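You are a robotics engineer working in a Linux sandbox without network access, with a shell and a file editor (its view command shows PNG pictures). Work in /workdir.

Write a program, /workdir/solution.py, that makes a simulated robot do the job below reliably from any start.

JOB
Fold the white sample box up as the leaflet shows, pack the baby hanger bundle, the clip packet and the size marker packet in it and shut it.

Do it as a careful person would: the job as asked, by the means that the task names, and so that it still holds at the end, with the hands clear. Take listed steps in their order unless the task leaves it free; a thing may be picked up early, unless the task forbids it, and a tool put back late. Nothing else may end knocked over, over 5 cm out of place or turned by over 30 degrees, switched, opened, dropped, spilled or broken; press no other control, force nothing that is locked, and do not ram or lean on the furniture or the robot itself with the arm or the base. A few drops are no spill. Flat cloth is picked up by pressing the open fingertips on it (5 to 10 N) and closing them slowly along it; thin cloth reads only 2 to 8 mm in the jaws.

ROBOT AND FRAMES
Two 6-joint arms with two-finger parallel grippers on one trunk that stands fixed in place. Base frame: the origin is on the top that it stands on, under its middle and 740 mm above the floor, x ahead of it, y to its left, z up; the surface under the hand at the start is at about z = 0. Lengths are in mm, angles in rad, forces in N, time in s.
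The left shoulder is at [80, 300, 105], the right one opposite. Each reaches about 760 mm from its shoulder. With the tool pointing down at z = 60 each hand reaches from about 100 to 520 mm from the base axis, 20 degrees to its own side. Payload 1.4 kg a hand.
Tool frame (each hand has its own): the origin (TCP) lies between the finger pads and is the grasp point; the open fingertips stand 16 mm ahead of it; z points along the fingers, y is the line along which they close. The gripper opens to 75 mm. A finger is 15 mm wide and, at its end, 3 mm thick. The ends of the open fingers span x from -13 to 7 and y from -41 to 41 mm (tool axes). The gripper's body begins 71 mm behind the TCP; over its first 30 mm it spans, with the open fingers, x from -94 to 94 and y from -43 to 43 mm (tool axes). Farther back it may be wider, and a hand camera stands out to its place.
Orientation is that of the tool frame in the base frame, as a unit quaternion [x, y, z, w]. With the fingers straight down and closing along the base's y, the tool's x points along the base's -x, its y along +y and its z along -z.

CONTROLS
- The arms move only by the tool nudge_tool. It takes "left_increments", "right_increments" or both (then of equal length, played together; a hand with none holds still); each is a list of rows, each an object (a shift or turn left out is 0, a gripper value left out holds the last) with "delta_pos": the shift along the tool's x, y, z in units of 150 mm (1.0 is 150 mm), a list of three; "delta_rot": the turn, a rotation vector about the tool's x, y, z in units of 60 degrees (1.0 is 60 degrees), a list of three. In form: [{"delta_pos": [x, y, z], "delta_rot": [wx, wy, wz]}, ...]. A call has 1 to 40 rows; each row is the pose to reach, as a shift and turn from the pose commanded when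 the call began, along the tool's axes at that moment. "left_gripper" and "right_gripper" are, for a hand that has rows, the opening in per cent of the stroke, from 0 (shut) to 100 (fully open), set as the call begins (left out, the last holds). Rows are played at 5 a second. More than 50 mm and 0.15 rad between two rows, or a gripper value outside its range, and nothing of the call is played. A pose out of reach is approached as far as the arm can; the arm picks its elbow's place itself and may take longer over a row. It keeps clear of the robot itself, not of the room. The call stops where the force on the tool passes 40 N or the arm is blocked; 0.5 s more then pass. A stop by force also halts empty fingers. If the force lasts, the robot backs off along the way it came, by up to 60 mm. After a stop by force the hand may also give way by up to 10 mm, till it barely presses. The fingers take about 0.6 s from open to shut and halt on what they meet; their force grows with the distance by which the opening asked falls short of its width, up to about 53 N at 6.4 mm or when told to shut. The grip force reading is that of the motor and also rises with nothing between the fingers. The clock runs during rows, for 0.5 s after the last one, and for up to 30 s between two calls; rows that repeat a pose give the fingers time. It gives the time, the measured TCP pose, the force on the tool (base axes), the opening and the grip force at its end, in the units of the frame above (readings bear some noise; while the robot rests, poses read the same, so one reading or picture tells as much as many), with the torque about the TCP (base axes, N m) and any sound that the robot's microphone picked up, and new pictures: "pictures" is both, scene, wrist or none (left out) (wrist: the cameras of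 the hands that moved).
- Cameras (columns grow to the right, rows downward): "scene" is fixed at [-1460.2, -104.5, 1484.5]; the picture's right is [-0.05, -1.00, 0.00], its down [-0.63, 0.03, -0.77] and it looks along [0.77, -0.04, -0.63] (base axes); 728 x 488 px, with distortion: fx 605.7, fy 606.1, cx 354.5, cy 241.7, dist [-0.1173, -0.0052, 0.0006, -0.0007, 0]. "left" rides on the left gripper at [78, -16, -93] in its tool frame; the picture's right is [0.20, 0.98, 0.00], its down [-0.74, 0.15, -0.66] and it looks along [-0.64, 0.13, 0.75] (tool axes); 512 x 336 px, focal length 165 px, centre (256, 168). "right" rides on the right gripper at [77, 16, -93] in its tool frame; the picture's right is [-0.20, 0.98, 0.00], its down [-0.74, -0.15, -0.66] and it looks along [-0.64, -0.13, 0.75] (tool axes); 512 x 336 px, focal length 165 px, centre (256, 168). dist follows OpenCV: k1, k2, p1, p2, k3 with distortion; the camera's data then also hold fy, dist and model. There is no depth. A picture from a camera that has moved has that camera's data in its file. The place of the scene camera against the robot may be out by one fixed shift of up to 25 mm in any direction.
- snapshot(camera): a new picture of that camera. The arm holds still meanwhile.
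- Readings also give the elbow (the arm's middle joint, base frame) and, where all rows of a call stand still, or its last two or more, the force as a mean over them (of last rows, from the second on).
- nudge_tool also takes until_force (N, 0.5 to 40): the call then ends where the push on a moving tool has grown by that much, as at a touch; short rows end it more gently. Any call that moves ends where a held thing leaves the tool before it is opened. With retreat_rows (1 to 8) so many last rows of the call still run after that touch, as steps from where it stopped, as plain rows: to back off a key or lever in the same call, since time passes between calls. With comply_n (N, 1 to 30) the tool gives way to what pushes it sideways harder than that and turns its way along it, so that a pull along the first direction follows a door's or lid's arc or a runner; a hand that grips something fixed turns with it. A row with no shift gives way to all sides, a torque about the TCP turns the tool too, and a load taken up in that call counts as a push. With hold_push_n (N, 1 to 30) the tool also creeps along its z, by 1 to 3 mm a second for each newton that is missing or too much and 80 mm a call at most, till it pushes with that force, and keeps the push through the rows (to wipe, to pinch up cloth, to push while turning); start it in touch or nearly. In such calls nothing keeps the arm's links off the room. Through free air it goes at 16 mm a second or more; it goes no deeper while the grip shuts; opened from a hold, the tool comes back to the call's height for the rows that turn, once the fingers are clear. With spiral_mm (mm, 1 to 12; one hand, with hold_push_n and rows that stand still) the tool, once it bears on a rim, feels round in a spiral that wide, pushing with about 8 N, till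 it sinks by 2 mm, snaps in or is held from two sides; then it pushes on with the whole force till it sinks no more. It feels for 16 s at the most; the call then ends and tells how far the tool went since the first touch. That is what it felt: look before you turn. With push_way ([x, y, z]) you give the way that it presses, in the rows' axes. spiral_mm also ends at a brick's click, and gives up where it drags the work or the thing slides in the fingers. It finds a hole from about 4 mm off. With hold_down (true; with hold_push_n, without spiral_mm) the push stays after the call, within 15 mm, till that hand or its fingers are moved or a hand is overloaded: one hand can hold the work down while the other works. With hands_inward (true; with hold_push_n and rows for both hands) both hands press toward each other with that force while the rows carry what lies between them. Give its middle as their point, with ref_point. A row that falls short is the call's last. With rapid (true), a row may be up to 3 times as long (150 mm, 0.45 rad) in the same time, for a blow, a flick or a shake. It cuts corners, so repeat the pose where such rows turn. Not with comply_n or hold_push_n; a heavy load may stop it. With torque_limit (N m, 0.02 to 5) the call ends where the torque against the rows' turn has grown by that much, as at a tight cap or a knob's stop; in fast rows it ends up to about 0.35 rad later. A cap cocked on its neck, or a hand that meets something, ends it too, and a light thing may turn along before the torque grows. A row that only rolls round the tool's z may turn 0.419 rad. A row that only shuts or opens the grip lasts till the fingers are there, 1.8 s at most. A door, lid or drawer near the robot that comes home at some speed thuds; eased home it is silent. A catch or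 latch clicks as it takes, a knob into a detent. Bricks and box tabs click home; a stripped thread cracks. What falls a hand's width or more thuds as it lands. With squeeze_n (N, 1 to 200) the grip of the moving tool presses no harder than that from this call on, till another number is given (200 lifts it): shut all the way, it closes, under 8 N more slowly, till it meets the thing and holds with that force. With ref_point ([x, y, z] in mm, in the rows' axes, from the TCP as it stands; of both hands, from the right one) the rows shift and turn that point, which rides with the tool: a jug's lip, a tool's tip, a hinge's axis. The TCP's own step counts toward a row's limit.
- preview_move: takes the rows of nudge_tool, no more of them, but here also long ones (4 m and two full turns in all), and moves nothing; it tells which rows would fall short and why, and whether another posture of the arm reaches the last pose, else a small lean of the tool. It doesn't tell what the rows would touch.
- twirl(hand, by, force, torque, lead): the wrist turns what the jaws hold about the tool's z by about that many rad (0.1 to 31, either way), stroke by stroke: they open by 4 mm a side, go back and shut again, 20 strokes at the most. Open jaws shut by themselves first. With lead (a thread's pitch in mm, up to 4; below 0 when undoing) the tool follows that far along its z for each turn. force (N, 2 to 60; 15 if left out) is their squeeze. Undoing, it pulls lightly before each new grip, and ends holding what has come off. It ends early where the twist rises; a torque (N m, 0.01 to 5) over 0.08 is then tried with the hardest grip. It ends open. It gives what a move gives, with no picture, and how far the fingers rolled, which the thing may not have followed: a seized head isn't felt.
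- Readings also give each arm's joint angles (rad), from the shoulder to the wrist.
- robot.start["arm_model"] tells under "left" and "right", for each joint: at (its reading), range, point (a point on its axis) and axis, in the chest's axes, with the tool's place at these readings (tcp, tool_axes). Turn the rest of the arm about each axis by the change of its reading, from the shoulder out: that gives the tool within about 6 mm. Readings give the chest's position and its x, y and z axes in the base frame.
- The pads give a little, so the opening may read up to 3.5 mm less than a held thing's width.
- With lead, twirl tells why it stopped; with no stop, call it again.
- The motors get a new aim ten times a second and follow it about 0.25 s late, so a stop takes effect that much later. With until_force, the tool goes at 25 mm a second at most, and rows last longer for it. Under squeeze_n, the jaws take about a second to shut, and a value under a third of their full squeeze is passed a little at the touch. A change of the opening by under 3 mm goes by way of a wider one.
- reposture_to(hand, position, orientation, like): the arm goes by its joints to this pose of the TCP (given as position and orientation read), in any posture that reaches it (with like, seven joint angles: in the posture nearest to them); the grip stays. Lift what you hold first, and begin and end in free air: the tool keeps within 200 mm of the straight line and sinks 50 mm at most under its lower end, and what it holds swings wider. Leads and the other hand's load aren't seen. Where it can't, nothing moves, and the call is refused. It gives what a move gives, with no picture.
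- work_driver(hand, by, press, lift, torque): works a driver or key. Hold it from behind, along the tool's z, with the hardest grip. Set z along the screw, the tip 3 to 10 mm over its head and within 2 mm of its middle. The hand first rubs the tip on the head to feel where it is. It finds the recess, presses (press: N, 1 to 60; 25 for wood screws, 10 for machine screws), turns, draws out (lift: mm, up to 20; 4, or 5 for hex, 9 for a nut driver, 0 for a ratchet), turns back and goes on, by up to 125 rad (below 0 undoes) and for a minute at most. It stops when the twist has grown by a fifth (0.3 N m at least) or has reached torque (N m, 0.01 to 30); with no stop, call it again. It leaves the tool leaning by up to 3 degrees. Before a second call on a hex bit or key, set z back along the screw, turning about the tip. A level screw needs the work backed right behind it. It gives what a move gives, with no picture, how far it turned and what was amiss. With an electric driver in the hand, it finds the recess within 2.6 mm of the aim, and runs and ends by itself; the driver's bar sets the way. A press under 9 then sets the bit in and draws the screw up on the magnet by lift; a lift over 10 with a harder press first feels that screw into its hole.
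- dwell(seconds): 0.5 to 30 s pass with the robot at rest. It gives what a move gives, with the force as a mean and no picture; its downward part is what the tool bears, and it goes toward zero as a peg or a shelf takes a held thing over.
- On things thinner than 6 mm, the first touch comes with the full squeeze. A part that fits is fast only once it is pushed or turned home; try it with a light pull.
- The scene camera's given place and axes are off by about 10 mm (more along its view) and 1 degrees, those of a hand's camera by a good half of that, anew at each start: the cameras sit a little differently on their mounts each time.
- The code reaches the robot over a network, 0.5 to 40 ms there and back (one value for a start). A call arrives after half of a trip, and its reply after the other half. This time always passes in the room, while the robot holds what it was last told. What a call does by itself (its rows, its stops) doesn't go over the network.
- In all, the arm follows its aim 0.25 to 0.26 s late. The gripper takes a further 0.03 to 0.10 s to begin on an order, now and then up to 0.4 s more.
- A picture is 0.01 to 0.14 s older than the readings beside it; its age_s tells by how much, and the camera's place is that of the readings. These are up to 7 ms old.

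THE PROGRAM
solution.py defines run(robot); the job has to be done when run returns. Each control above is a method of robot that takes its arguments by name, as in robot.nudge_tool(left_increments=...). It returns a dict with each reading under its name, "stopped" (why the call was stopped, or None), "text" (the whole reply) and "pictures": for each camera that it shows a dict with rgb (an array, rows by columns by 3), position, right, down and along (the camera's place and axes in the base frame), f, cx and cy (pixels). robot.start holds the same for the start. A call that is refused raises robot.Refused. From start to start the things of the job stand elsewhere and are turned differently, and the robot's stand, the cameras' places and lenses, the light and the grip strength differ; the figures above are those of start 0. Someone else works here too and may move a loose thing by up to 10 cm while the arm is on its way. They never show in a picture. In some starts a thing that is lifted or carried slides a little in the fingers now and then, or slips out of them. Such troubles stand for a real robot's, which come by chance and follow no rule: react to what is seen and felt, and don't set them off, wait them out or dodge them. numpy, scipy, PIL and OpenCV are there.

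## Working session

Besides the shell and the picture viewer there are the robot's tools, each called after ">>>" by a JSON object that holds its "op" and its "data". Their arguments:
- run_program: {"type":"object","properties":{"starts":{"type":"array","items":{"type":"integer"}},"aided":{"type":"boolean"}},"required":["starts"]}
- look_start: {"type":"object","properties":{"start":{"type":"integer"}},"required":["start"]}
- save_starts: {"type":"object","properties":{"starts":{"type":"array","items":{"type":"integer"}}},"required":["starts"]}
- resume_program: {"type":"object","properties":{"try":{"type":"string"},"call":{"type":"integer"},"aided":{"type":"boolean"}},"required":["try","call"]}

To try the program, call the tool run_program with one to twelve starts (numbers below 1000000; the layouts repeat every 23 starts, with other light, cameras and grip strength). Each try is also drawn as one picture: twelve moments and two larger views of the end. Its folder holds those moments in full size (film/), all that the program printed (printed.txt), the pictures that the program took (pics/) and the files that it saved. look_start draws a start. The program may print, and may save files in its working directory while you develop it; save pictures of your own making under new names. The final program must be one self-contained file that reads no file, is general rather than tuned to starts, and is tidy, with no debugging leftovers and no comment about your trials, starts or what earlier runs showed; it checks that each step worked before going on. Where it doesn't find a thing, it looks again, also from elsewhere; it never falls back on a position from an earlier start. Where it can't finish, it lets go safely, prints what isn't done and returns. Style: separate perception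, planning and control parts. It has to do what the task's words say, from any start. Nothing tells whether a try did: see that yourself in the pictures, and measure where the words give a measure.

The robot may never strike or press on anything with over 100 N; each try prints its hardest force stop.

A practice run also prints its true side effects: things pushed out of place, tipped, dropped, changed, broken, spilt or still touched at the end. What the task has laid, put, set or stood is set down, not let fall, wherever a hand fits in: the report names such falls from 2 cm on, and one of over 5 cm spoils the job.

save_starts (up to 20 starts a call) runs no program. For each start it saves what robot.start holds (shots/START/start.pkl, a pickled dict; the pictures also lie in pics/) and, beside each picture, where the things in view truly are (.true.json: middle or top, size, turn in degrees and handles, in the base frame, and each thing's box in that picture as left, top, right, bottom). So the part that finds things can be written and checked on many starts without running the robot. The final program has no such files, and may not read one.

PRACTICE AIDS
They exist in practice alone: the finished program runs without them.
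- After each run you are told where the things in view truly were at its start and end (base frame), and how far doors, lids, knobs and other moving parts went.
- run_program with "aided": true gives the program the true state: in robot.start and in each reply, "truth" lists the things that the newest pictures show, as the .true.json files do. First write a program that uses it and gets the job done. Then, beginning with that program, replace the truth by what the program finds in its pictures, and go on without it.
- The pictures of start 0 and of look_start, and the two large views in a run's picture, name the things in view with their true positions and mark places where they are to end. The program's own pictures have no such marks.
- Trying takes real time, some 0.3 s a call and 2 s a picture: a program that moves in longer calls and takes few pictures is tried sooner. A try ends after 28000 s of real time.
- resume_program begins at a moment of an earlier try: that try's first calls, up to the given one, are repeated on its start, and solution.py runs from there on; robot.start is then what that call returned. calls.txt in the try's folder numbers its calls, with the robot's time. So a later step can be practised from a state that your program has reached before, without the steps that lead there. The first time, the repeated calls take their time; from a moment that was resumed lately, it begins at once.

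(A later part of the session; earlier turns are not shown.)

```bash
cd /workdir && cat src/f_skills.py
```

```text
# ======================================================================================
# Control: what the hands do to the box and the things
# ======================================================================================

TOUCH = 4.0
FIRST_STROKE, LAST_STROKE = 25.0, 58.0


class Hands:
    """Single actions. Each ends with the hand clear of the box, and notes what it expects to have done."""

    def __init__(self, rig, eyes):
        self.rig, self.eyes, self.world = rig, eyes, rig.world
        self.left, self.right = rig.arms['left'], rig.arms['right']

    def choose(self, choice, alone=False):
        cost, option = choice.best(self.world, alone=alone)
        if cost >= 1000:
            raise Failure(f'the {choice.hand} hand cannot reach where it is needed')
        return option

    def approach(self, tool, opening):
        self.right.travel(tool, opening)
        self.eyes.glance('right')

    def expect(self, angles):
        self.world.box = self.world.box.folded(angles)

    def pinch(self):
        """Shut the right hand on card."""
        self.right.stay(opening=0, hold=3)
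        if not 0.8 < self.right.opening < 8:
            raise Failure('the jaws did not shut on the card')

    def back_off(self, arm):
        """Let go of whatever a hand holds or presses on, and draw it back."""
        if arm.pushing:
            arm.stay()
        if arm.tool[2, 3] < 110:
            arm.stay(opening=min(STROKE, arm.opening + 22), hold=2)
            ways = [shift(z=up) @ arm.aim @ shift(z=-back) for up, back in ((25, 45), (0, 50), (0, 30), (0, 10))]
            arm.move(next((way for way in ways if joint_margin(joints_for(arm.hand, way)) > 2), arm.aim), speed=70)

    def let_go(self):
        """After a trouble: draw the hands back as far as they will go. A fingertip on the flat lid may stay."""
        for arm in (self.right, self.left):
            if arm is self.right or arm.opening > 2 or arm.tool[2, 3] > 30:
                with contextlib.suppress(Failure):
                    self.back_off(arm)

    def lift_off(self, arm):
        if arm.pushing:
            arm.stay()
        if arm.tool[2, 3] < 40:
            arm.move(shift(z=35) @ arm.aim)

    def rest(self, arm):
        if travel_cost(rest_posture(arm.hand), arm.goal) > 0.05:
            self.lift_off(arm)
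            arm.travel(rest_posture(arm.hand), STROKE)

    def pin(self):
        """The left hand presses on the flat lid and stays there."""
        arm, box = self.left, self.world.box
        if not arm.pushing:
            spot, pitch = self.choose(pin_choice(box), alone=True)
            tool = reaching('left', apply(box.place, (*spot, CARD)), pitch)
            if gap(tool, arm.tool)[0] > 20:
                self.lift_off(arm)
                arm.travel(shift(z=30) @ tool, 0)
                arm.move(shift(z=-8) @ tool, speed=35)
            arm.move(tool, push=(-PIN_FORCE * Z, FINGERTIP), hold=1)

    def persist(self, action, *arguments, **options):
        """Go on with a move of the right hand that is stopped only because card snaps or slides along its fingers."""
        pinned = self.left.pushing
        for _ in range(3):
            try:
                return action(*arguments, **options)
            except Stopped:
                if pinned:
                    self.pin()
        return action(*arguments, **options)

    def level(self, style, crease, tilt, opening):
        """Tilt the pressing hand till both fingertips bear, or the outer one would miss a flat edge. Gives the tilt."""
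        arm, last = self.right, 0.0
        for _ in range(6):
            arm.move(style.stroking(crease, tilt, opening), push=style.pressing(PRESS, opening), hold=1)
            force, moment = crease[:3, :3].T @ arm.force, 1000 * crease[:3, :3].T @ arm.moment
            balance = (moment[0] - FINGERTIP[2] * force[1]) / max(force[2], 5.0) / (opening / 2 + 1.5)
            if -0.7 < balance < 0.55 or last * balance < 0:
                break
            tilt, last = tilt + 0.7 * np.sign(balance), balance
        return tilt

    def roll_up(self, style, crease, length, now, top):
        """One fingertip presses by a crease, the other takes the panel's edge, and the hand rolls inward.
        Tells whether the edge stayed on the finger. On flat card the jaws close no further than is needed for that,
        or they would drag the box along."""
        arm, span, flat = self.right, length * cosd(now), now < 15
        opening, tilt = min(STROKE, span + 12 + min(now, 8)), -2.7 * flat
        asked = span - (10 if top <= FIRST_STROKE else 18) if flat else 0.0
        push, held = style.pressing(PRESS, span), False
        arm.stay(opening=opening)
        arm.land(style.stroking(crease, tilt, opening), crease[:3, 1])
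        with contextlib.suppress(Stopped):
            if flat:
                tilt = self.level(style, crease, tilt, opening)
            else:
                arm.stay(push=push)
            self.persist(arm.move, style.stroking(crease, tilt, span + (2 if flat else -8)), opening=asked, squeeze=17,
                         push=push, hold=5)
            if flat and arm.opening > asked + 1.5:
                tilt = FIRST_STROKE
                arm.move([style.stroking(crease, angle, span + 2) for angle in (2, 8, tilt)], spin=25, push=push)
            held = arm.opening > asked + 1.2
            while held and tilt < (top if arm.opening > 12 else 38):
                tilt = min(top if arm.opening > 12 else 38, tilt + 20)
                arm.move(style.stroking(crease, tilt, arm.opening + 2, -1), spin=25, push=push)
                held = arm.opening > asked + 1.2
            if held:
                self.rig.wait(2)
            if held and arm.opening < 12:
                tilt = -3
                arm.move(style.stroking(crease, tilt, 3), spin=25, push=(-TOUCH * Z, FINGERTIP))
            arm.stay(push=style.pressing(TOUCH, arm.opening))
        if not held:
            arm.move(style.tool(crease, -3, 10, tilt, arm.opening), speed=70, hold=1)
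        arm.move(style.tool(crease, -3, 9, tilt, STROKE), opening=STROKE, speed=70, hold=1)
        above = 25 if top <= FIRST_STROKE else length + 20
        arm.move([style.tool(crease, -5, 25, 0.7 * tilt, STROKE), style.tool(crease, -3, above, 0, STROKE)])
        return held

    def stroke(self, name):
        """Lift a lying panel further. A short stroke first raises the edge of flat card, so that it can be taken well."""
        box, length = unrolled(self.world.box, name), PANELS[name].length
        style, crease, now = self.choose(stroke_choice(box, name)), box.crease(name), box.angles[name]
        self.approach(style.tool(crease, -3, 22 + length * sind(now), 0, STROKE), STROKE)
        raised = now >= 7 or any(self.roll_up(style, crease, length, 0, FIRST_STROKE) for _ in range(3))
        held = raised and self.roll_up(style, crease, length, max(now, 8), LAST_STROKE)
        self.world.box = box.folded({name: now + 6 if not held else 35 if now < 15 else max(now + 5, 58)})

    def take_panel(self, style, name, radius):
        """Grip a raised panel with the fingers in line with it. Gives the angle at which it is then held."""
        box, length = self.world.box, PANELS[name].length
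        now, crease = box.angles[name], box.crease(name)
        angle = max(now, min(now + 22, 72))
        self.approach(style.holding(crease, angle, length + 24), 34 + 2 * length * sind(angle - now) / 1.5)
        self.right.move(style.holding(crease, angle, radius), speed=60)
        self.pinch()
        return angle

    def leave_panel(self, style, name, angle):
        self.expect({name: angle})
        self.right.stay(opening=24, hold=1)
        self.right.move(style.holding(self.world.box.crease(name), angle, PANELS[name].length + 28))

    def bend_side(self, name):
        """Fold a raised side far over, so that it stands upright when it has sprung back."""
        arm, crease = self.right, self.world.box.crease(name)
        style = self.choose(side_choice(self.world.box, name))
        first = self.take_panel(style, name, SIDE_GRIP)
        over = SIDE_OVER + (6 if first > 76 else 0)
        arm.move([style.holding(crease, first + share * (over - first), SIDE_GRIP, 4 * share)
                  for share in np.linspace(0.2, 1, 5)], push=(-3 * Z, FINGERTIP), hold=1)
        self.rig.wait(8)
        arm.move([style.holding(crease, angle, SIDE_GRIP) for angle in np.linspace(over, 86, 4)[1:]])
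        self.leave_panel(style, name, 86)

    def bend_wing(self, name):
        arm, crease = self.right, self.world.box.crease(name)
        style = self.choose(wing_choice(self.world.box, name))
        first = self.take_panel(style, name, WING_GRIP)
        arm.move([style.holding(crease, angle, WING_GRIP) for angle in np.linspace(first, 90 + WING_TILT, 5)[1:]],
                 spin=25, push=(-3 * Z, FINGERTIP))
        arm.move(wing_pressed(style, crease), opening=WING_OPENING, speed=25, push=(-9 * Z, FINGERTIP), hold=3)
        self.rig.wait(6)
        arm.move([style.holding(crease, angle, WING_GRIP) for angle in (135, 115, 95)])
        self.leave_panel(style, name, 91)

    def bend_ear(self, name):
        arm, box = self.right, self.world.box
        way, now = self.choose(ear_choice(box, name)), box.angles[name]
        first, final = now + way.askew, way.end == EAR_OVER
        self.approach(way.tool(box, name, now, -14, way.askew), 40 + way.askew)
        arm.move(way.tool(box, name, now, 28, way.askew), speed=60)
        arm.move(way.tool(box, name, first), opening=0, hold=1)
        self.pinch()
        arm.move([way.tool(box, name, angle) for angle in np.linspace(first, way.end + 2, 8)[1:]], hold=1)
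        if final:
            self.rig.wait(9 if now > 68 else 5)
        rest = max(ear_rest(way.end), first)
        arm.move([way.tool(box, name, angle) for angle in np.linspace(way.end, rest, 4)[1:]])
        arm.stay(opening=20, hold=1)
        arm.move(way.tool(box, name, rest, -16))
        self.expect({name: rest})

    def break_front(self):
        """Bend the front wall's crease for the first time, as in a stroke."""
        arm, box = self.right, self.world.box
        style, crease, inward = self.choose(break_choice(box)), box.crease('front wall'), box.place[:3, 1]
        self.approach(style.tool(crease, behind_inner_wall(box), 72, 0, STROKE), STROKE)
        arm.move(style.tool(crease, behind_inner_wall(box), 20, 0, STROKE), speed=60)
        arm.move(style.tool(crease, 5, 10, 0, STROKE), speed=60, push=(1.5 * inward, FINGERTIP))
        arm.move(style.tool(crease, -7, 1.5, 0, STROKE), speed=40, push=(2 * inward - 2 * Z, FINGERTIP))
        push = style.pressing(PRESS + 1, 63)
        arm.stay(push=push)
        self.persist(arm.move, style.stroking(crease, 0, 63), opening=0, squeeze=16, push=push, hold=6)
        with contextlib.suppress(Stopped):
            for tilt, hold in ((19, 0), (31, 0), (42, 12)):
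                if arm.opening > 48:
                    arm.move(style.stroking(crease, tilt, arm.opening + 2), spin=25, push=push, hold=hold)
            if arm.opening > 48:
                arm.move(style.stroking(crease, 20, arm.opening + 2), push=style.pressing(8, 63))
            arm.stay(push=style.pressing(2, 63))
        arm.move(style.tool(crease, -3, 6, 18, STROKE), opening=STROKE, hold=2)
        arm.move([style.tool(crease, 8, 14, 10, STROKE), style.tool(crease, 22, 95, 5, STROKE)])
        self.expect({'front wall': 20})

    def raise_front(self):
        """Stand the front wall up against the ears by its inner wall."""
        arm, box = self.right, self.world.box
        style, steps, force = self.choose(front_choice(box)), front_raising(box), np.zeros(3)
        self.approach(holding_front(style, box, *steps[0], 66), 60)
        arm.move(holding_front(style, box, *steps[0]), speed=60)
        self.pinch()
        for step in steps[1:]:
            force = arm.follow(holding_front(style, box, *step), force, 6, speed=50, spin=25)
        arm.stay(push=(force, FINGERTIP))
        self.rig.wait(6)
        arm.move([holding_front(style, box, 68, 126), holding_front(style, box, 48, 112)], speed=50)
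        arm.stay(opening=24, hold=1)
        arm.move(holding_front(style, box, 48, 112, 72))
        self.expect({'front wall': 47, 'wall top': 8, 'inner wall': 56})

    def roll_inner_wall(self):
        """Push the inner wall over the ears, squeeze the double wall and press on it till the tabs click home."""
        arm, box = self.right, self.world.box
        style, crease, force = self.choose(roll_choice(box)), box.crease('front wall'), np.zeros(3)
        first, *tools = rolling_tools(style, box)
        self.approach(first, ROLL_OPENING)
        for tool in tools:
            force = self.persist(arm.follow, tool, force, 14, style.inner(ROLL_OPENING), speed=50, hold=1)
        for width, height, tilt in ((31, 48, -4), (26, 41, -3), (21, 35, -2), (16, 30, -1), (10, 27, 0)):
            force = self.persist(arm.follow, style.tool(crease, 1.5 - width, height, tilt, width), force, 16,
                                 style.inner(width), speed=25, opening=width if width > 10 else 0, hold=2)
        rolled = apply(arm.tool, FINGERTIP)[2] < 42 and arm.opening < 24
        self.rig.clicks = 0
        if rolled:
            self.press_wall_top(style)
        arm.stay(opening=40, hold=2)
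        arm.move(shift(z=65) @ arm.aim)
        latched = dict.fromkeys(FRONT + FRONT_EARS + SIDES, 89.5)
        self.expect(latched if self.rig.clicks else {'front wall': 55, 'wall top': 25, 'inner wall': 75})

    def press_wall_top(self, style):
        """With the double wall between the jaws, press on it till both tabs have clicked home and its creases have set."""
        arm, box = self.right, self.world.box
        for _ in range(5):
            arm.stay(opening=24, hold=1)
            arm.move([straddling(style, box, 24, 25, 0.2), straddling(style, box, 24, 27, 1)], speed=60)
            self.persist(arm.move, straddling(style, box, 10, 25, 1), opening=0, squeeze=10, hold=8)
            self.persist(arm.move, straddling(style, box, 10, 18, 1), hold=1)
            for push, hold in ((18, 3), (26, 3), (32, 18)):
                self.persist(arm.stay, push=(-push * Z, PALM), hold=hold)
            self.persist(arm.stay, opening=10.2, squeeze=10, push=(-32 * Z, PALM), hold=6)
            if self.rig.clicks >= 2:
                self.persist(arm.stay, push=(-32 * Z, PALM), hold=38)
            self.persist(arm.move, shift(z=9) @ arm.aim, hold=1)
            if self.rig.clicks >= 2:
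                break

    def slide(self, goal):
        """Slide the box by one of its sides toward a place, as far as one grip will take it."""
        arm, box = self.right, self.world.box
        self.rest(self.left)
        name, style, route = plan_carry(self.world, box, box_route(self.world, box, goal))
        self.approach(wall_tool(style, box, name, 84), 36 + max(0.0, 72 - box.angles[name]))
        arm.move(wall_tool(style, box, name), speed=60)
        self.pinch()
        arm.move([wall_tool(style, box.moved(place), name) for place in route], speed=70, spin=20, hold=1)
        self.world.box = box.moved(route[-1])
        arm.stay(opening=28, hold=1)
        arm.move(wall_tool(style, self.world.box, name, 86))

    def swing_lid(self, way, last):
        """The left fingertips push the lid over; they also press toward its hinge, so as not to slide off the tuck."""
        box, force = self.world.box, np.zeros(3)
        self.left.travel(way.start(box), 0)
        for swing in [*np.linspace(box.swing, last, int(abs(last - box.swing) / 12) + 2), last]:
            self.world.box = box.swung(swing)
            outward, normal = self.world.box.panel('lid')[:3, 1:3].T
            force = normal * (force @ normal) - np.interp(swing, (50, 85), (0.5, 3)) * outward
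            force = self.left.follow(way.tool(box, swing), force, 6, ways=(normal,), speed=90, hold=1)

    def raise_lid(self):
        """Fold the back wall up by the lid while the right hand presses on the floor, and let it spring back."""
        box = self.world.box
        spot, *slant = self.choose(floor_press_choice(box), alone=True)
        way, tool = self.choose(lid_choice(box, SWING_RAISED), alone=True), reaching('right', apply(box.place, (*spot, CARD)), *slant)
        self.approach(shift(z=80) @ tool, 0)
        self.right.move(shift(z=15) @ tool)
        self.right.move(shift(z=-5) @ tool, speed=35)
        self.right.move(tool, push=(-PRESS * Z, FINGERTIP))
        self.swing_lid(way, SWING_RAISED)
        self.rig.wait(6)
        self.left.move([way.tool(box, swing) for swing in np.linspace(SWING_RAISED, SWING_REST, 5)[1:]], speed=90)
        self.world.box = box.swung(SWING_REST)
        self.left.move(shift(*25 * box.place[:3, 1] - 20 * Z) @ way.start(self.world.box))
        self.right.stay()
        self.right.move(shift(z=80) @ tool)

    def push_lid(self):
        """The left hand swings the lid over while the right one keeps the box from sliding, and stays on it."""
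        box = self.world.box
        style, way = self.choose(stop_choice(box)), self.choose(lid_choice(box, SWING_OVER), alone=True)
        self.approach(stop_tool(style, box, 35), 0)
        self.right.move(stop_tool(style, box), speed=50)
        self.swing_lid(way, SWING_OVER - 6)
        self.right.move(stop_tool(style, box, 35), speed=50)
        self.world.box = box.swung(SWING_OVER)

    def straddle_hinge(self):
        """The right hand holds the lid while the left one changes over to the hinge, and stays there."""
        box, backward = self.world.box, self.world.box.place[:3, 1]
        slant, style = self.choose(takeover_choice(box)), self.choose(astride_choice(box), alone=True)
        self.right.travel(lid_touch(box, slant, 30), 0)
        self.right.move(lid_touch(box, slant, -3), speed=50, push=(-Z, FINGERTIP))
        if box_distance(apply(self.left.tool, FINGERTIP), box) < 25:
            self.left.move(shift(*45 * Z + 30 * backward) @ self.left.aim, speed=70)
        self.world.box = box = box.swung(SWING_BEND)
        self.right.move(lid_touch(box, slant), speed=50, push=(-1.5 * Z, FINGERTIP))
        self.left.travel(shift(*20 * backward + 25 * Z) @ astride(style, box), ASTRIDE_OPENING)
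        force, tip = np.zeros(3), style.inner(ASTRIDE_OPENING)
        for back, up in ((8, 10), (-3, 5), (-3, 0)):
            force = self.left.follow(shift(*back * backward + up * Z) @ astride(style, box), force, 5, tip, speed=40, hold=1)
        self.right.move(lid_touch(box, slant, 40), speed=30)
        self.hold_lid(style, box, force - 2 * Z)
        return style

    def hold_lid(self, style, box, force):
        """The left hand, astride the hinge, presses the lid down to where a box has it. Gives the force for that."""
        for _ in range(2):
            force = self.left.follow(astride(style, box), force, 14, style.inner(ASTRIDE_OPENING), (Z,), speed=30, hold=1)
        return force

    def tuck_in(self, holding):
        """The right hand pushes the tuck back till it hangs inside the front wall, and both hands lower the lid."""
        box, backward = self.world.box, self.world.box.place[:3, 1]
        style, push, press = self.choose(tuck_choice(box)), np.zeros(3), -3 * Z - 3 * backward
        stop = apply(self.left.tool, holding.outer(ASTRIDE_OPENING))
        self.right.travel(tuck_tool(style, box, 20), TUCK_OPENING)
        for step in tucking(box):
            slid = (apply(self.left.tool, holding.outer(ASTRIDE_OPENING)) - stop) @ backward
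            for _ in range(2):
                push = self.right.follow(shift(*slid * backward) @ tuck_tool(style, step), push, 12, style.outer(TUCK_OPENING),
                                         (backward, Z), speed=40, hold=1)
            if step.swing > SWING_BENT:
                press = self.hold_lid(holding, step, press)
        self.right.move(shift(*-45 * backward + 25 * Z) @ self.right.aim, speed=50)
        self.world.box = step.folded({'tuck': 97.0})

    def press_lid(self):
        """Press the lid home, and keep it there for a while, so that its crease sets."""
        arm, box = self.right, self.world.box
        style = self.choose(press_choice(box))
        arm.travel(lid_pressed(style, box, 25), LID_OPENING)
        arm.move(lid_pressed(style, box), speed=40, push=(-2 * Z, FINGERTIP))
        if box_distance(apply(self.left.tool, FINGERTIP), box) < 25:
            self.left.move(shift(*25 * box.place[:3, 1] + 50 * Z) @ self.left.aim, speed=60)
        self.world.box = box = box.folded({'tuck': 90.0}).swung(180)
        arm.move(lid_pressed(style, box), speed=25, push=(-5 * Z, FINGERTIP), hold=1)
        arm.stay(push=(-14 * Z, FINGERTIP), hold=1)
        self.rig.wait(8)
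        arm.stay()
        arm.move(shift(z=55) @ arm.aim, speed=40)

    def hover(self, arm, name, targets, dislikes):
        """Go above a thing and look at it, till the hand stands right for it. Gives the grip and the target."""
        world = self.world
        for _ in range(4):
            before = world.items[name]
            style, index = self.choose(transfer_choice(world, arm.hand, name, before, targets, dislikes))
            arm.travel(item_tool(style, name, before, HOVER), item_opening(name))
            self.eyes.check(arm.hand, name)
            if np.all(np.less(gap(before, world.items[name]), (14, 12))):
                return style, targets[index]
        raise Failure(f'the {name} does not stay where it is seen')

    def transfer(self, arm, name, targets, dislikes=None):
        """Pick a thing up and set it down at one of the targets."""
        world, item = self.world, ITEMS[name]
        style, target = self.hover(arm, name, targets, dislikes)
        start = world.items[name]
        arm.move([item_tool(style, name, start, 35), item_tool(style, name, start)], speed=70, hold=1)
        arm.stay(opening=0, squeeze=25, hold=6)

        def check_hold():
            if not item.width / 2 - 1.5 < arm.opening < item.width + 12:
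                raise Failure(f'the {name} is not in the hand')

        check_hold()
        arm.move(item_tool(style, name, start, HOVER), speed=90)
        check_hold()
        load = apply(inverse(item_tool(style, name, np.eye(4))), outline_points(item.shape, 40.0) * (1, 1, 0))
        arm.travel(item_tool(style, name, target, HOVER), load=load)
        check_hold()
        world.items[name] = target
        arm.move(item_tool(style, name, target), speed=60, hold=1)
        arm.stay(opening=arm.opening + 13, hold=2)
        arm.move(item_tool(style, name, target, HOVER), speed=90)
        arm.stay(opening=STROKE, hold=1)
        self.eyes.check(arm.hand, name)

    def drag(self, arm, name):
        """Draw a thing nearer that lies too far off to be gripped."""
        world = self.world
        self.eyes.inspect(arm.hand, name)
        (point, way), *slant = self.choose(drag_choice(world, arm.hand, name))
        arm.travel(reaching(arm.hand, point + 45 * Z, *slant), 0)
        arm.move(reaching(arm.hand, point, *slant), speed=50, push=(-3 * Z, FINGERTIP), hold=1)
        arm.move([reaching(arm.hand, point + share * way, *slant) for share in (0.5, 1)], speed=50,
                 push=(1.5 * unit(way) - 6 * Z, FINGERTIP))
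        arm.move(reaching(arm.hand, point + way + 55 * Z, *slant))
        world.items[name] = shift(*way) @ world.items[name]
        self.eyes.inspect(arm.hand, name)
```

```bash
cd /workdir && sed -n 275,590p src/c_planning.py
```

```text
def best_view(information, gains, measures, costs):
    """The view that leaves the least doubt in some measures (rows of factors of the unknowns), for its cost."""
    doubts = np.einsum('ij,njk,ik->n', measures, np.linalg.inv(information + gains), measures)
    return np.argmin(np.log(doubts) + costs)


def tip_measures(view, postures, box):
    """How the place of the fingertips on the box, at some postures, depends on its place and the hand's errors."""
    rows = []
    for q in postures:
        errors = view.imagined(q, None).error_screws(np.eye(4)) * (np.arange(18) // 6 != 1)[:, None]
        motions = np.vstack([-frame_screws(box.place)[[3, 4, 2]], errors])
        rows.append((np.cross(motions[:, :3], apply(tool_pose(view.hand, q), FINGERTIP)) + motions[:, 3:]).T)
    return np.vstack(rows)


# ======================================================================================
# Planning: choosing among ways to do an action
# ======================================================================================

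POOR = 6.0


class Key(NamedTuple):
    """A pose that an action passes, the box at that time, the panels it may touch and its push (force, point)."""
    tool: np.ndarray
    opening: float
    box: Box
    touched: tuple = ()
    push: tuple = (np.zeros(3), FINGERTIP)


class Choice:
    """The options for one action of a hand; keys(option) gives the poses that it passes."""

    def __init__(self, hand, options, keys, dislike=lambda option: 0.0):
        self.hand, self.options = hand, list(options)
        table = [keys(option) for option in self.options]
        self.keys = table[0]
        self.tools = np.array([[key.tool for key in row] for row in table])
        self.pushes = np.array([[key.push for key in row] for row in table])
        self.dislikes = np.array([dislike(option) for option in self.options])

    def key_costs(self, world, motion=np.eye(4), alone=False):
        """For each option and key: a cost for being near to joint limits and to obstacles, with all moved."""
        postures = joints_for(self.hand, inverse(base_error(self.hand, world.errors[self.hand])) @ motion @ self.tools)
        costs = np.where(joint_margin(postures) < -3, 1000.0, 0.0)
        for k, key in enumerate(self.keys):
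            open_options = np.flatnonzero(costs[:, :k + 1].max(1) < 1000)
            q, (forces, points) = postures[open_options, k], np.moveaxis(self.pushes[open_options, k], 1, 0)
            commands = (q - joint_errors(self.hand, q, world.errors[self.hand])
                        + joint_give(self.hand, q, forces @ motion[:3, :3].T, points))
            clearance = world.clearance(self.hand, q, key.opening, key.box.moved(motion @ key.box.place), key.touched, alone)
            shares = np.array([(joint_margin(commands) - 1) / 12, clearance / 16, self_clearance(self.hand, commands) / 20])
            costs[open_options, k] = (np.maximum(0, 1 - shares) ** 2 + 4 * (shares < 0)).sum(0)
        return costs

    def best(self, world, motion=np.eye(4), alone=False):
        costs = self.key_costs(world, motion, alone).sum(1) + self.dislikes
        return costs.min(), self.options[costs.argmin()]


def work_place(along, across, yaw):
    """A place in the strip of table that runs out from the trunk, past the right arm."""
    return turn(Z, -43) @ flat_pose(along, across, yaw + 43)


def base_room(points):
    """How far the raised ones among some points of the box stay from the right arm's base."""
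    return np.min(sphere_distance(points, base_spheres('right')), where=points[:, 2] > 12, initial=1e3)


def box_room(world, box, place, without=()):
    points = apply(place, outline_points(box.shape(), 20.0))
    return min(world.ground_room(points, without), base_room(points))


def lifting_cost(world, box, name):
    """How hard it is to lift a side where the box lies."""
    swept = np.vstack([apply(box.place, outline_points(box.folded({name: angle}).shape())) for angle in (20, 45, 70, 100, 130)])
    return stroke_choice(box, name).best(world)[0] + max(0.0, 20 - base_room(swept))


def choose_place(world, box, wanted, actions, without=()):
    """Where the box should lie for some actions: where it lies if that will do, else near the wanted place."""
    choices = actions(box.moved(np.eye(4)))

    def cost(place):
        room = box_room(world, box, place, without)
        return sum(choice.best(world, place, alone=True)[0] for choice in choices) + max(0.0, 25 - room) / 5

    steps = [shift(x=20), shift(x=-20), shift(y=25), shift(y=-25), turn(Z, 7), turn(Z, -7)]
    best, least = wanted, cost(wanted)
    for _ in range(4):
        if least < 1.0:
            break
        costs = [cost(best @ step) + 0.3 for step in steps]
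        if min(costs) >= least:
            break
        best, least = best @ steps[np.argmin(costs)], min(costs) - 0.3
    return box.place if cost(box.place) < least + 1.0 else best


def box_route(world, box, goal, without=()):
    """Places along which the box can slide to a goal without meeting anything, bent aside if need be."""
    start, routes = box.place, []
    turning = wrap(yaw_of(goal) - yaw_of(start))
    shares = np.linspace(0, 1, int(max(gap(start, goal)[0] / 50, abs(turning) / 12)) + 3)
    enough = min(12.0, box_room(world, box, start, without), box_room(world, box, goal, without))
    for change in [turning] + [turning - 360 * np.sign(turning)] * int(abs(turning) > 120):
        for bend in (0, -20, 20, -40, 40, -60, 60):
            middles = (start[:3, 3] + shares[:, None] * (goal - start)[:3, 3]
                       + np.minimum(1, 2 * np.sin(np.pi * shares))[:, None] * work_place(0, bend, 0)[:3, 3])
            route = [flat_pose(*middle[:2], yaw_of(start) + change * share) for middle, share in zip(middles, shares)]
            room = min(box_room(world, box, place, without) for place in route)
            routes.append((max(0.0, enough - room) + abs(bend) / 20 + abs(change) / 100, route))
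    return min(routes, key=lambda each: each[0])[1][1:]


# ======================================================================================
# Planning: how the hand meets the box
# ======================================================================================

PALM = np.array([-90.0, 0.0, -71.0])
PRESS = 20.0
LEANS = (-30, -15, 0, 15, 30)
GRIP_PLACES = ({name: (-55, -28, 0, 28, 55) for name in SIDES + ('tuck',)} | {name: (-22, 0, 22) for name in WINGS}
               | {name: (-30, -15, 0, 15, 30) for name in FRONT})


class Style(NamedTuple):
    """How the jaws stand across a crease: how far along it, leaning along it, and which finger is the inner one."""
    along: float
    lean: float
    flip: int

    def tool(self, frame, y, z, tilt=0.0, opening=0.0):
        """The tool with its inner fingertip at (y, z) of a crease frame, tilted inward."""
        return (frame @ shift(self.along, y, z) @ turn(X, tilt) @ shift(y=opening / 2) @ turn(Y, self.lean)
                @ turn(Z, 180 * self.flip) @ DOWN @ shift(*-FINGERTIP))

    def stroking(self, crease, tilt, opening, y=-3.0):
        """The tool with its inner fingertip on the card beside a crease."""
        return self.tool(crease, y, CARD / 2, tilt, opening)

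    def holding(self, crease, angle, radius, lead=0.0):
        """The tool in line with a panel, its fingertips at a distance from the crease."""
        return self.tool(crease @ turn(X, angle - 90), -CARD / 2, radius, lead, CARD)

    def inner(self, opening):
        return FINGERTIP + (0, (1 if self.flip else -1) * opening / 2, 0)

    def outer(self, opening):
        return self.inner(-opening)

    def pressing(self, force, opening):
        return -force * Z, self.inner(opening)

    def dislike(self):
        return 0.01 * abs(self.lean) + 0.002 * abs(self.along)


def styles(name, leans=LEANS):
    return [Style(*each) for each in itertools.product(GRIP_PLACES[name], leans, (0, 1))]


def reaching(hand, point, pitch, roll=0.0):
    """The tool with its fingertips at a point, pitched outward from the arm's base."""
    bearing = np.degrees(np.arctan2(*(point - ARM_BASE[hand])[1::-1]))
    return shift(*point) @ turn(Z, bearing) @ turn(Y, -pitch) @ turn(Z, roll) @ DOWN @ shift(*-FINGERTIP)


def unrolled(box, name):
    """The box as it is once a fingertip presses by a panel's crease: the narrow wall top then lies flat."""
    if name != 'inner wall':
        return box
    return box.folded({'wall top': 0.0, name: box.angles['wall top'] + box.angles[name]})


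def stroke_choice(box, name):
    """One fingertip presses beside the crease, the other takes the panel's edge, and the hand rolls inward."""
    crease, length = box.crease(name), PANELS[name].length
    touched = FRONT if name in FRONT else (name,)
    return Choice('right', styles(name, (-10, 0, 10) if name in FRONT else LEANS), lambda style: [
        Key(style.stroking(crease, -3, 70), 70, box, touched, style.pressing(PRESS, 70)),
        *[Key(style.stroking(crease, tilt, length, 0), length, box, touched, style.pressing(PRESS, length)) for tilt in (30, 60)],
        Key(style.holding(crease, 90, length + 15), 50, box, touched)], Style.dislike)


SIDE_OVER, SIDE_GRIP = 147.0, 30.0


def side_choice(box, name):
    crease = box.crease(name)
    return Choice('right', styles(name), lambda style: [
        Key(style.holding(crease, 72, 80), 44, box, (name,)), Key(style.holding(crease, 72, SIDE_GRIP), 44, box, (name,)),
        Key(style.holding(crease, SIDE_OVER, SIDE_GRIP, 4), 3, box.folded({name: SIDE_OVER}), (name,))], Style.dislike)


WING_OVER, WING_GRIP, WING_TILT = 162.0, 34.0, 46.0
WING_OPENING = (WING_GRIP * sind(WING_OVER) - 1.5 * cosd(WING_OVER) - 1.5) / sind(WING_TILT) - 3


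def wing_pressed(style, crease):
    """The inner fingertip stands on the lid, and the outer one holds the wing nearly flat above it."""
    y, z = apply(turn(X, WING_OVER), (0, WING_GRIP, -1.5))[1:]
    return style.tool(crease, y - WING_OPENING * cosd(WING_TILT), z - WING_OPENING * sind(WING_TILT), WING_TILT, WING_OPENING)


def wing_choice(box, name):
    crease = box.crease(name)
    return Choice('right', styles(name), lambda style: [
        Key(style.holding(crease, 72, 72), 44, box, (name,)), Key(style.holding(crease, 72, WING_GRIP), 44, box, (name,)),
        Key(wing_pressed(style, crease), WING_OPENING, box, (name,))], Style.dislike)


EAR_OVER = 150.0


class EarWay(NamedTuple):
    """The hand takes an ear from above, askew if the wrist needs that, and turns it as far as end."""
    lean: float
    flip: int
    askew: float
    end: float

    def style(self, box, name, depth):
        up = np.sign(box.crease(name)[2, 0])
        return Style(up * (27 - depth), up * self.lean, self.flip)

    def slant_outward(self, box, name):
        """Whether the fingers' slanted edges point away from the ear's crease."""
        crease = box.crease(name)
        return self.style(box, name, 0).holding(crease, 0, 30)[:3, 0] @ crease[:3, 1] < 0

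    def tool(self, box, name, angle, depth=28.0, askew=0.0):
        radius = 32 if self.slant_outward(box, name) else 46
        return self.style(box, name, depth).holding(box.crease(name), angle, radius, askew)


def ear_rest(most):
    return 0.63 * most - 10


def ear_choice(box, name):
    """A hand that stands upright meets the side before the ear is far enough over."""
    now, touched = box.angles[name], (name, PANELS[name].parent)
    ends = [end for end in (EAR_OVER, 125, 110, 95, 80, 65) if ear_rest(end) > now + 10 or end == EAR_OVER]
    ways = [EarWay(*each) for each in itertools.product((48, 62, 76, 90, 105), (0, 1), (0, 12, 24), ends)]
    ways = [way for way in ways if way.end < 115 or way.lean < (100 if way.end < EAR_OVER or way.slant_outward(box, name) else 85)]
    return Choice('right', ways, lambda way: [
        Key(way.tool(box, name, now, -12, way.askew), 50, box, touched),
        Key(way.tool(box, name, now, 28, way.askew), 50, box, touched),
        *[Key(way.tool(box, name, angle), 3, box, touched) for angle in np.linspace(now + way.askew, way.end + 2, 5)[1:]],
        Key(way.tool(box, name, max(ear_rest(way.end), now + way.askew), -12), 20, box, touched)],
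        lambda way: (0.02 * (abs(way.lean - 70) + way.askew + EAR_OVER - way.end) + 0.5 * (way.end < EAR_OVER)
                     + (1.0 + 3 * (now > 68)) * (way.end == EAR_OVER and way.lean > 85)))


def ears_choices(box, names):
    """An ear may take two grips, so both where it starts and where it is half folded must be in reach."""
    return [ear_choice(each, name) for name in names for each in (box, box.folded({name: 40.0}))]


PIN_FORCE = 24.0


def pin_choice(box):
    """The left hand presses on the flat lid, so that the box stays where it is; well away from the right hand."""
    def keys(option):
        tool = reaching('left', apply(box.place, (*option[0], CARD)), option[1])
        return [Key(shift(z=30) @ tool, 0, box), Key(tool, 0, box, (), (-PIN_FORCE * Z, FINGERTIP))]

    def dislike(option):
        (x, y), pitch = option
        return 0.005 * pitch + 0.002 * abs(x) + 0.004 * abs(y - (310 if box.locked else 240))

    spots = itertools.product((0, 45, 85), (290, 310, 345) if box.locked else (185, 215, 240, 280, 310))
    return Choice('left', itertools.product(spots, (0, 15, 25, 35)), keys, dislike)


def behind_inner_wall(box):
    """Where the inner fingertip is, from the front wall's crease, when the outer one just clears the inner wall."""
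    edge = apply(inverse(box.crease('front wall')) @ box.panel('inner wall'), (0, PANELS['inner wall'].length, 0))
    return max(25.0, edge[1] + 12 - STROKE)


def break_choice(box):
    """As a stroke, for the front wall: the outer finger takes it behind the upright inner wall."""
    crease = box.crease('front wall')
    return Choice('right', styles('front wall', (-10, 0, 10)), lambda style: [
        Key(style.tool(crease, behind_inner_wall(box), 70, 0, 75), 75, box, FRONT),
        *[Key(style.stroking(crease, tilt, width), width, box, FRONT, style.pressing(PRESS + 1, width))
          for tilt, width in ((0, 75), (25, 68), (42, 68))]],
        Style.dislike)


def holding_front(style, box, front, total, radius=24.0):
    """The tool on the inner wall, with the front wall at one angle and the inner wall's slope at another."""
    crease = box.folded({'front wall': front}).crease('inner wall')
    return style.holding(crease, total - front - box.angles['wall top'], radius)


def front_raising(box):
    return np.linspace((box.angles['front wall'], max(95.0, sum(box.angles[name] for name in FRONT))), (90, 142), 6)


def front_choice(box):
    steps = front_raising(box)
    return Choice('right', styles('front wall', (-10, 0, 10)), lambda style: [
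        Key(holding_front(style, box, *steps[0], 62), 55, box, FRONT),
        *[Key(holding_front(style, box, *step), 3, box, FRONT) for step in steps[::2]],
        Key(holding_front(style, box, *steps[-1]), 3, box, FRONT),
        Key(holding_front(style, box, 48, 112, 62), 24, box, FRONT)], Style.dislike)
```

```bash
cd /workdir && grep -n "> \|choice\|==" v/fake5/full.txt | awk -F: '$1>0' | tail -70 | cut -c1-160; cat v/h.py; cat all.sh dev.sh
```

```text
393:324  > stroke left lid wing
394:324    choice 0.3 Style(along=0, lean=0, flip=1)
414:345  > stroke left lid wing
415:345    choice 0.3 Style(along=0, lean=0, flip=1)
427:357  > bend_wing left lid wing
428:357    choice 0.0 Style(along=0, lean=0, flip=1)
437:366 == 9 fold the tuck t676
438:366  > slide (594 -64 30)
439:366  > rest left
446:372  > stroke tuck
447:372    choice 0.7 Style(along=-28, lean=0, flip=0)
467:393  > stroke tuck
468:393    choice 0.7 Style(along=-28, lean=0, flip=0)
480:405 == 10 fold the back wall up t734
481:405  > slide (570 -40 37)
482:405  > rest left
489:411  > raise_lid
490:411    choice 0.0 ((-40, -20), 0, 60)
491:411    choice 0.9 LidWay(along=70, yaw=-15, roll=-100, pitches=(30, 30))
496:415  > swing_lid  86.0
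512:431 == 11 pack the things t783
513:431    choice 2000.0 (Style(along=0, lean=0, flip=0), 0)
514:431    choice 0.0 (Style(along=0, lean=0, flip=0), 0)
515:431    choice 1.3 (Style(along=0, lean=38, flip=1), 6)
516:431  > rest right
518:432  > transfer left baby hanger bundle 
519:432    choice 0.0 (Style(along=0, lean=0, flip=0), 0)
529:441    choice 2000.0 (Style(along=0, lean=0, flip=0), 0)
530:441    choice 0.0 (Style(along=0, lean=0, flip=0), 0)
531:441    choice 2000.0 (Style(along=0, lean=0, flip=0), 6)
532:441  > rest right
533:441  > transfer left baby hanger bundle 
534:441    choice 0.0 (Style(along=0, lean=0, flip=0), 0)
544:450    choice 2000.0 (Style(along=0, lean=0, flip=0), 0)
545:450    choice 0.0 (Style(along=0, lean=0, flip=0), 0)
546:450    choice 2000.0 (Style(along=0, lean=0, flip=0), 6)
547:450  > rest right
548:450  > transfer left baby hanger bundle 
549:450    choice 0.0 (Style(along=0, lean=0, flip=0), 0)
559:459    choice 2000.0 (Style(along=0, lean=0, flip=0), 0)
560:459    choice 0.0 (Style(along=0, lean=0, flip=0), 0)
561:459    choice 2000.0 (Style(along=0, lean=0, flip=0), 6)
562:459  > rest right
563:459  > transfer left baby hanger bundle 
564:459    choice 0.0 (Style(along=0, lean=0, flip=0), 0)
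574:468    choice 2000.0 (Style(along=0, lean=0, flip=0), 0)
575:468    choice 0.0 (Style(along=0, lean=0, flip=0), 0)
576:468    choice 2000.0 (Style(along=0, lean=0, flip=0), 6)
577:468  > rest right
578:468  > transfer left baby hanger bundle 
579:468    choice 0.0 (Style(along=0, lean=0, flip=0), 0)
589:477    choice 2000.0 (Style(along=0, lean=0, flip=0), 0)
590:477    choice 0.0 (Style(along=0, lean=0, flip=0), 0)
591:477    choice 2000.0 (Style(along=0, lean=0, flip=0), 6)
592:477  > rest right
593:477  > transfer left baby hanger bundle 
594:477    choice 0.0 (Style(along=0, lean=0, flip=0), 0)
604:486    choice 2000.0 (Style(along=0, lean=0, flip=0), 0)
605:486    choice 0.0 (Style(along=0, lean=0, flip=0), 0)
606:486    choice 2000.0 (Style(along=0, lean=0, flip=0), 6)
607:486  > rest right
608:486  > transfer left baby hanger bundle 
609:486    choice 0.0 (Style(along=0, lean=0, flip=0), 0)
619:495    choice 2000.0 (Style(along=0, lean=0, flip=0), 0)
620:495    choice 0.0 (Style(along=0, lean=0, flip=0), 0)
621:495    choice 2000.0 (Style(along=0, lean=0, flip=0), 6)
622:495  > rest right
623:495  > transfer left baby hanger bundle 
624:495    choice 0.0 (Style(along=0, lean=0, flip=0), 0)
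637:    checkpoint('step');say('==',D.step,what,'t%.0f'%D.clock);step()
import os;os.chdir('/workdir/v');import sys;sys.path.insert(0,'/workdir/v');sys.path.insert(0,'/workdir')
from solution import *
import solution as S;print=S._print
def CK(folder,n=None):
    folder=folder if '/' in folder else '/workdir/runs/'+folder
    f=sorted(glob.glob(folder+'/ck/*'));f=[x for x in f if n is None or int(x[-8:-4])<=n][-1]
    ck=pickle.load(open(f,'rb'));w=World();set_state(w,ck['world']);D.th=ck['th'];D.G=ck['G']
    for h,a in ck['arms'].items(): w.bodies[h]=standing_spheres(h,a['read']+joint_errors(h,a['read'],w.errors[h]),a['opening'])
    return w,ck
def why(c,w,n=3):
    q=joints_for(c.hand,c.tools);m=joint_margin(q);K=c.key_costs(w)
    for i in np.argsort(K.sum(1)+c.dislikes-1e-3*m.min(1))[:n]:
        print(c.options[i],'cost',K[i],'margin',m[i].round());k=m[i].argmin();print('    q',np.degrees(q[i,k]).round(),'clear',[int(w.clearance(c.hand,q[i,k],key.opening,key.box,key.touched)) for k,key in enumerate(c.keys) if m[i,k]>-80],'own',self_clearance(c.hand,q[i]).round())
def overlay(v,w,boxes,scale=2,names=None):
    im=cv2.resize(v.rgb[...,::-1].copy(),None,fx=scale,fy=scale,interpolation=cv2.INTER_CUBIC);C=v.camera(w.errors)
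    for b,col in zip(boxes,((0,0,255),(0,255,0),(255,0,0))):
        e=Edges(v,C,b.frames(),w.leaflet)
        for p,o in zip(e.pixels,e.outline): cv2.circle(im,tuple(((p+.5)*scale).astype(int)),2 if o else 1,col,-1)
    cv2.putText(im,str(v.n),(5,20),0,.7,(0,255,255),2);return im
def sheet(ims,name='/workdir/v/o.png',cols=2):
    ims=ims+[np.zeros_like(ims[0])]*(-len(ims)%cols);cv2.imwrite(name,np.vstack([np.hstack(ims[i:i+cols]) for i in range(0,len(ims),cols)]))
#!/bin/sh
export OPENBLAS_NUM_THREADS=1
echo $* | tr ' ' '\n' | xargs -P2 -I{} sh -c 'python3 exp/fake.py {} blind > v/o{}.txt 2>&1'
for k in $*; do echo "$k: $(grep -v '^[0-9]* END' v/o$k.txt | cut -c1-110 | tail -4 | tr '\n' '|') high: $(grep -a -B3 'choice \([4-9]\|[0-9][0-9][0-9]*\)\.' v/fake$k/full.txt | grep -a '>\|choice' | grep -av '> pin\|> rest' | awk '/>/{a=$3" "$4" "$5} /choice/{if ($3>=4) printf "%s:%s; ",a,$3}')"; done
#!/bin/sh
# usage: dev.sh "python statements for CFG" [experiment file]
cd /workdir; cat src/[a-g]_*.py exp/dev.py $2 > solution.py; echo "CFG.update($1)" >> solution.py; python3 -m py_compile solution.py
```

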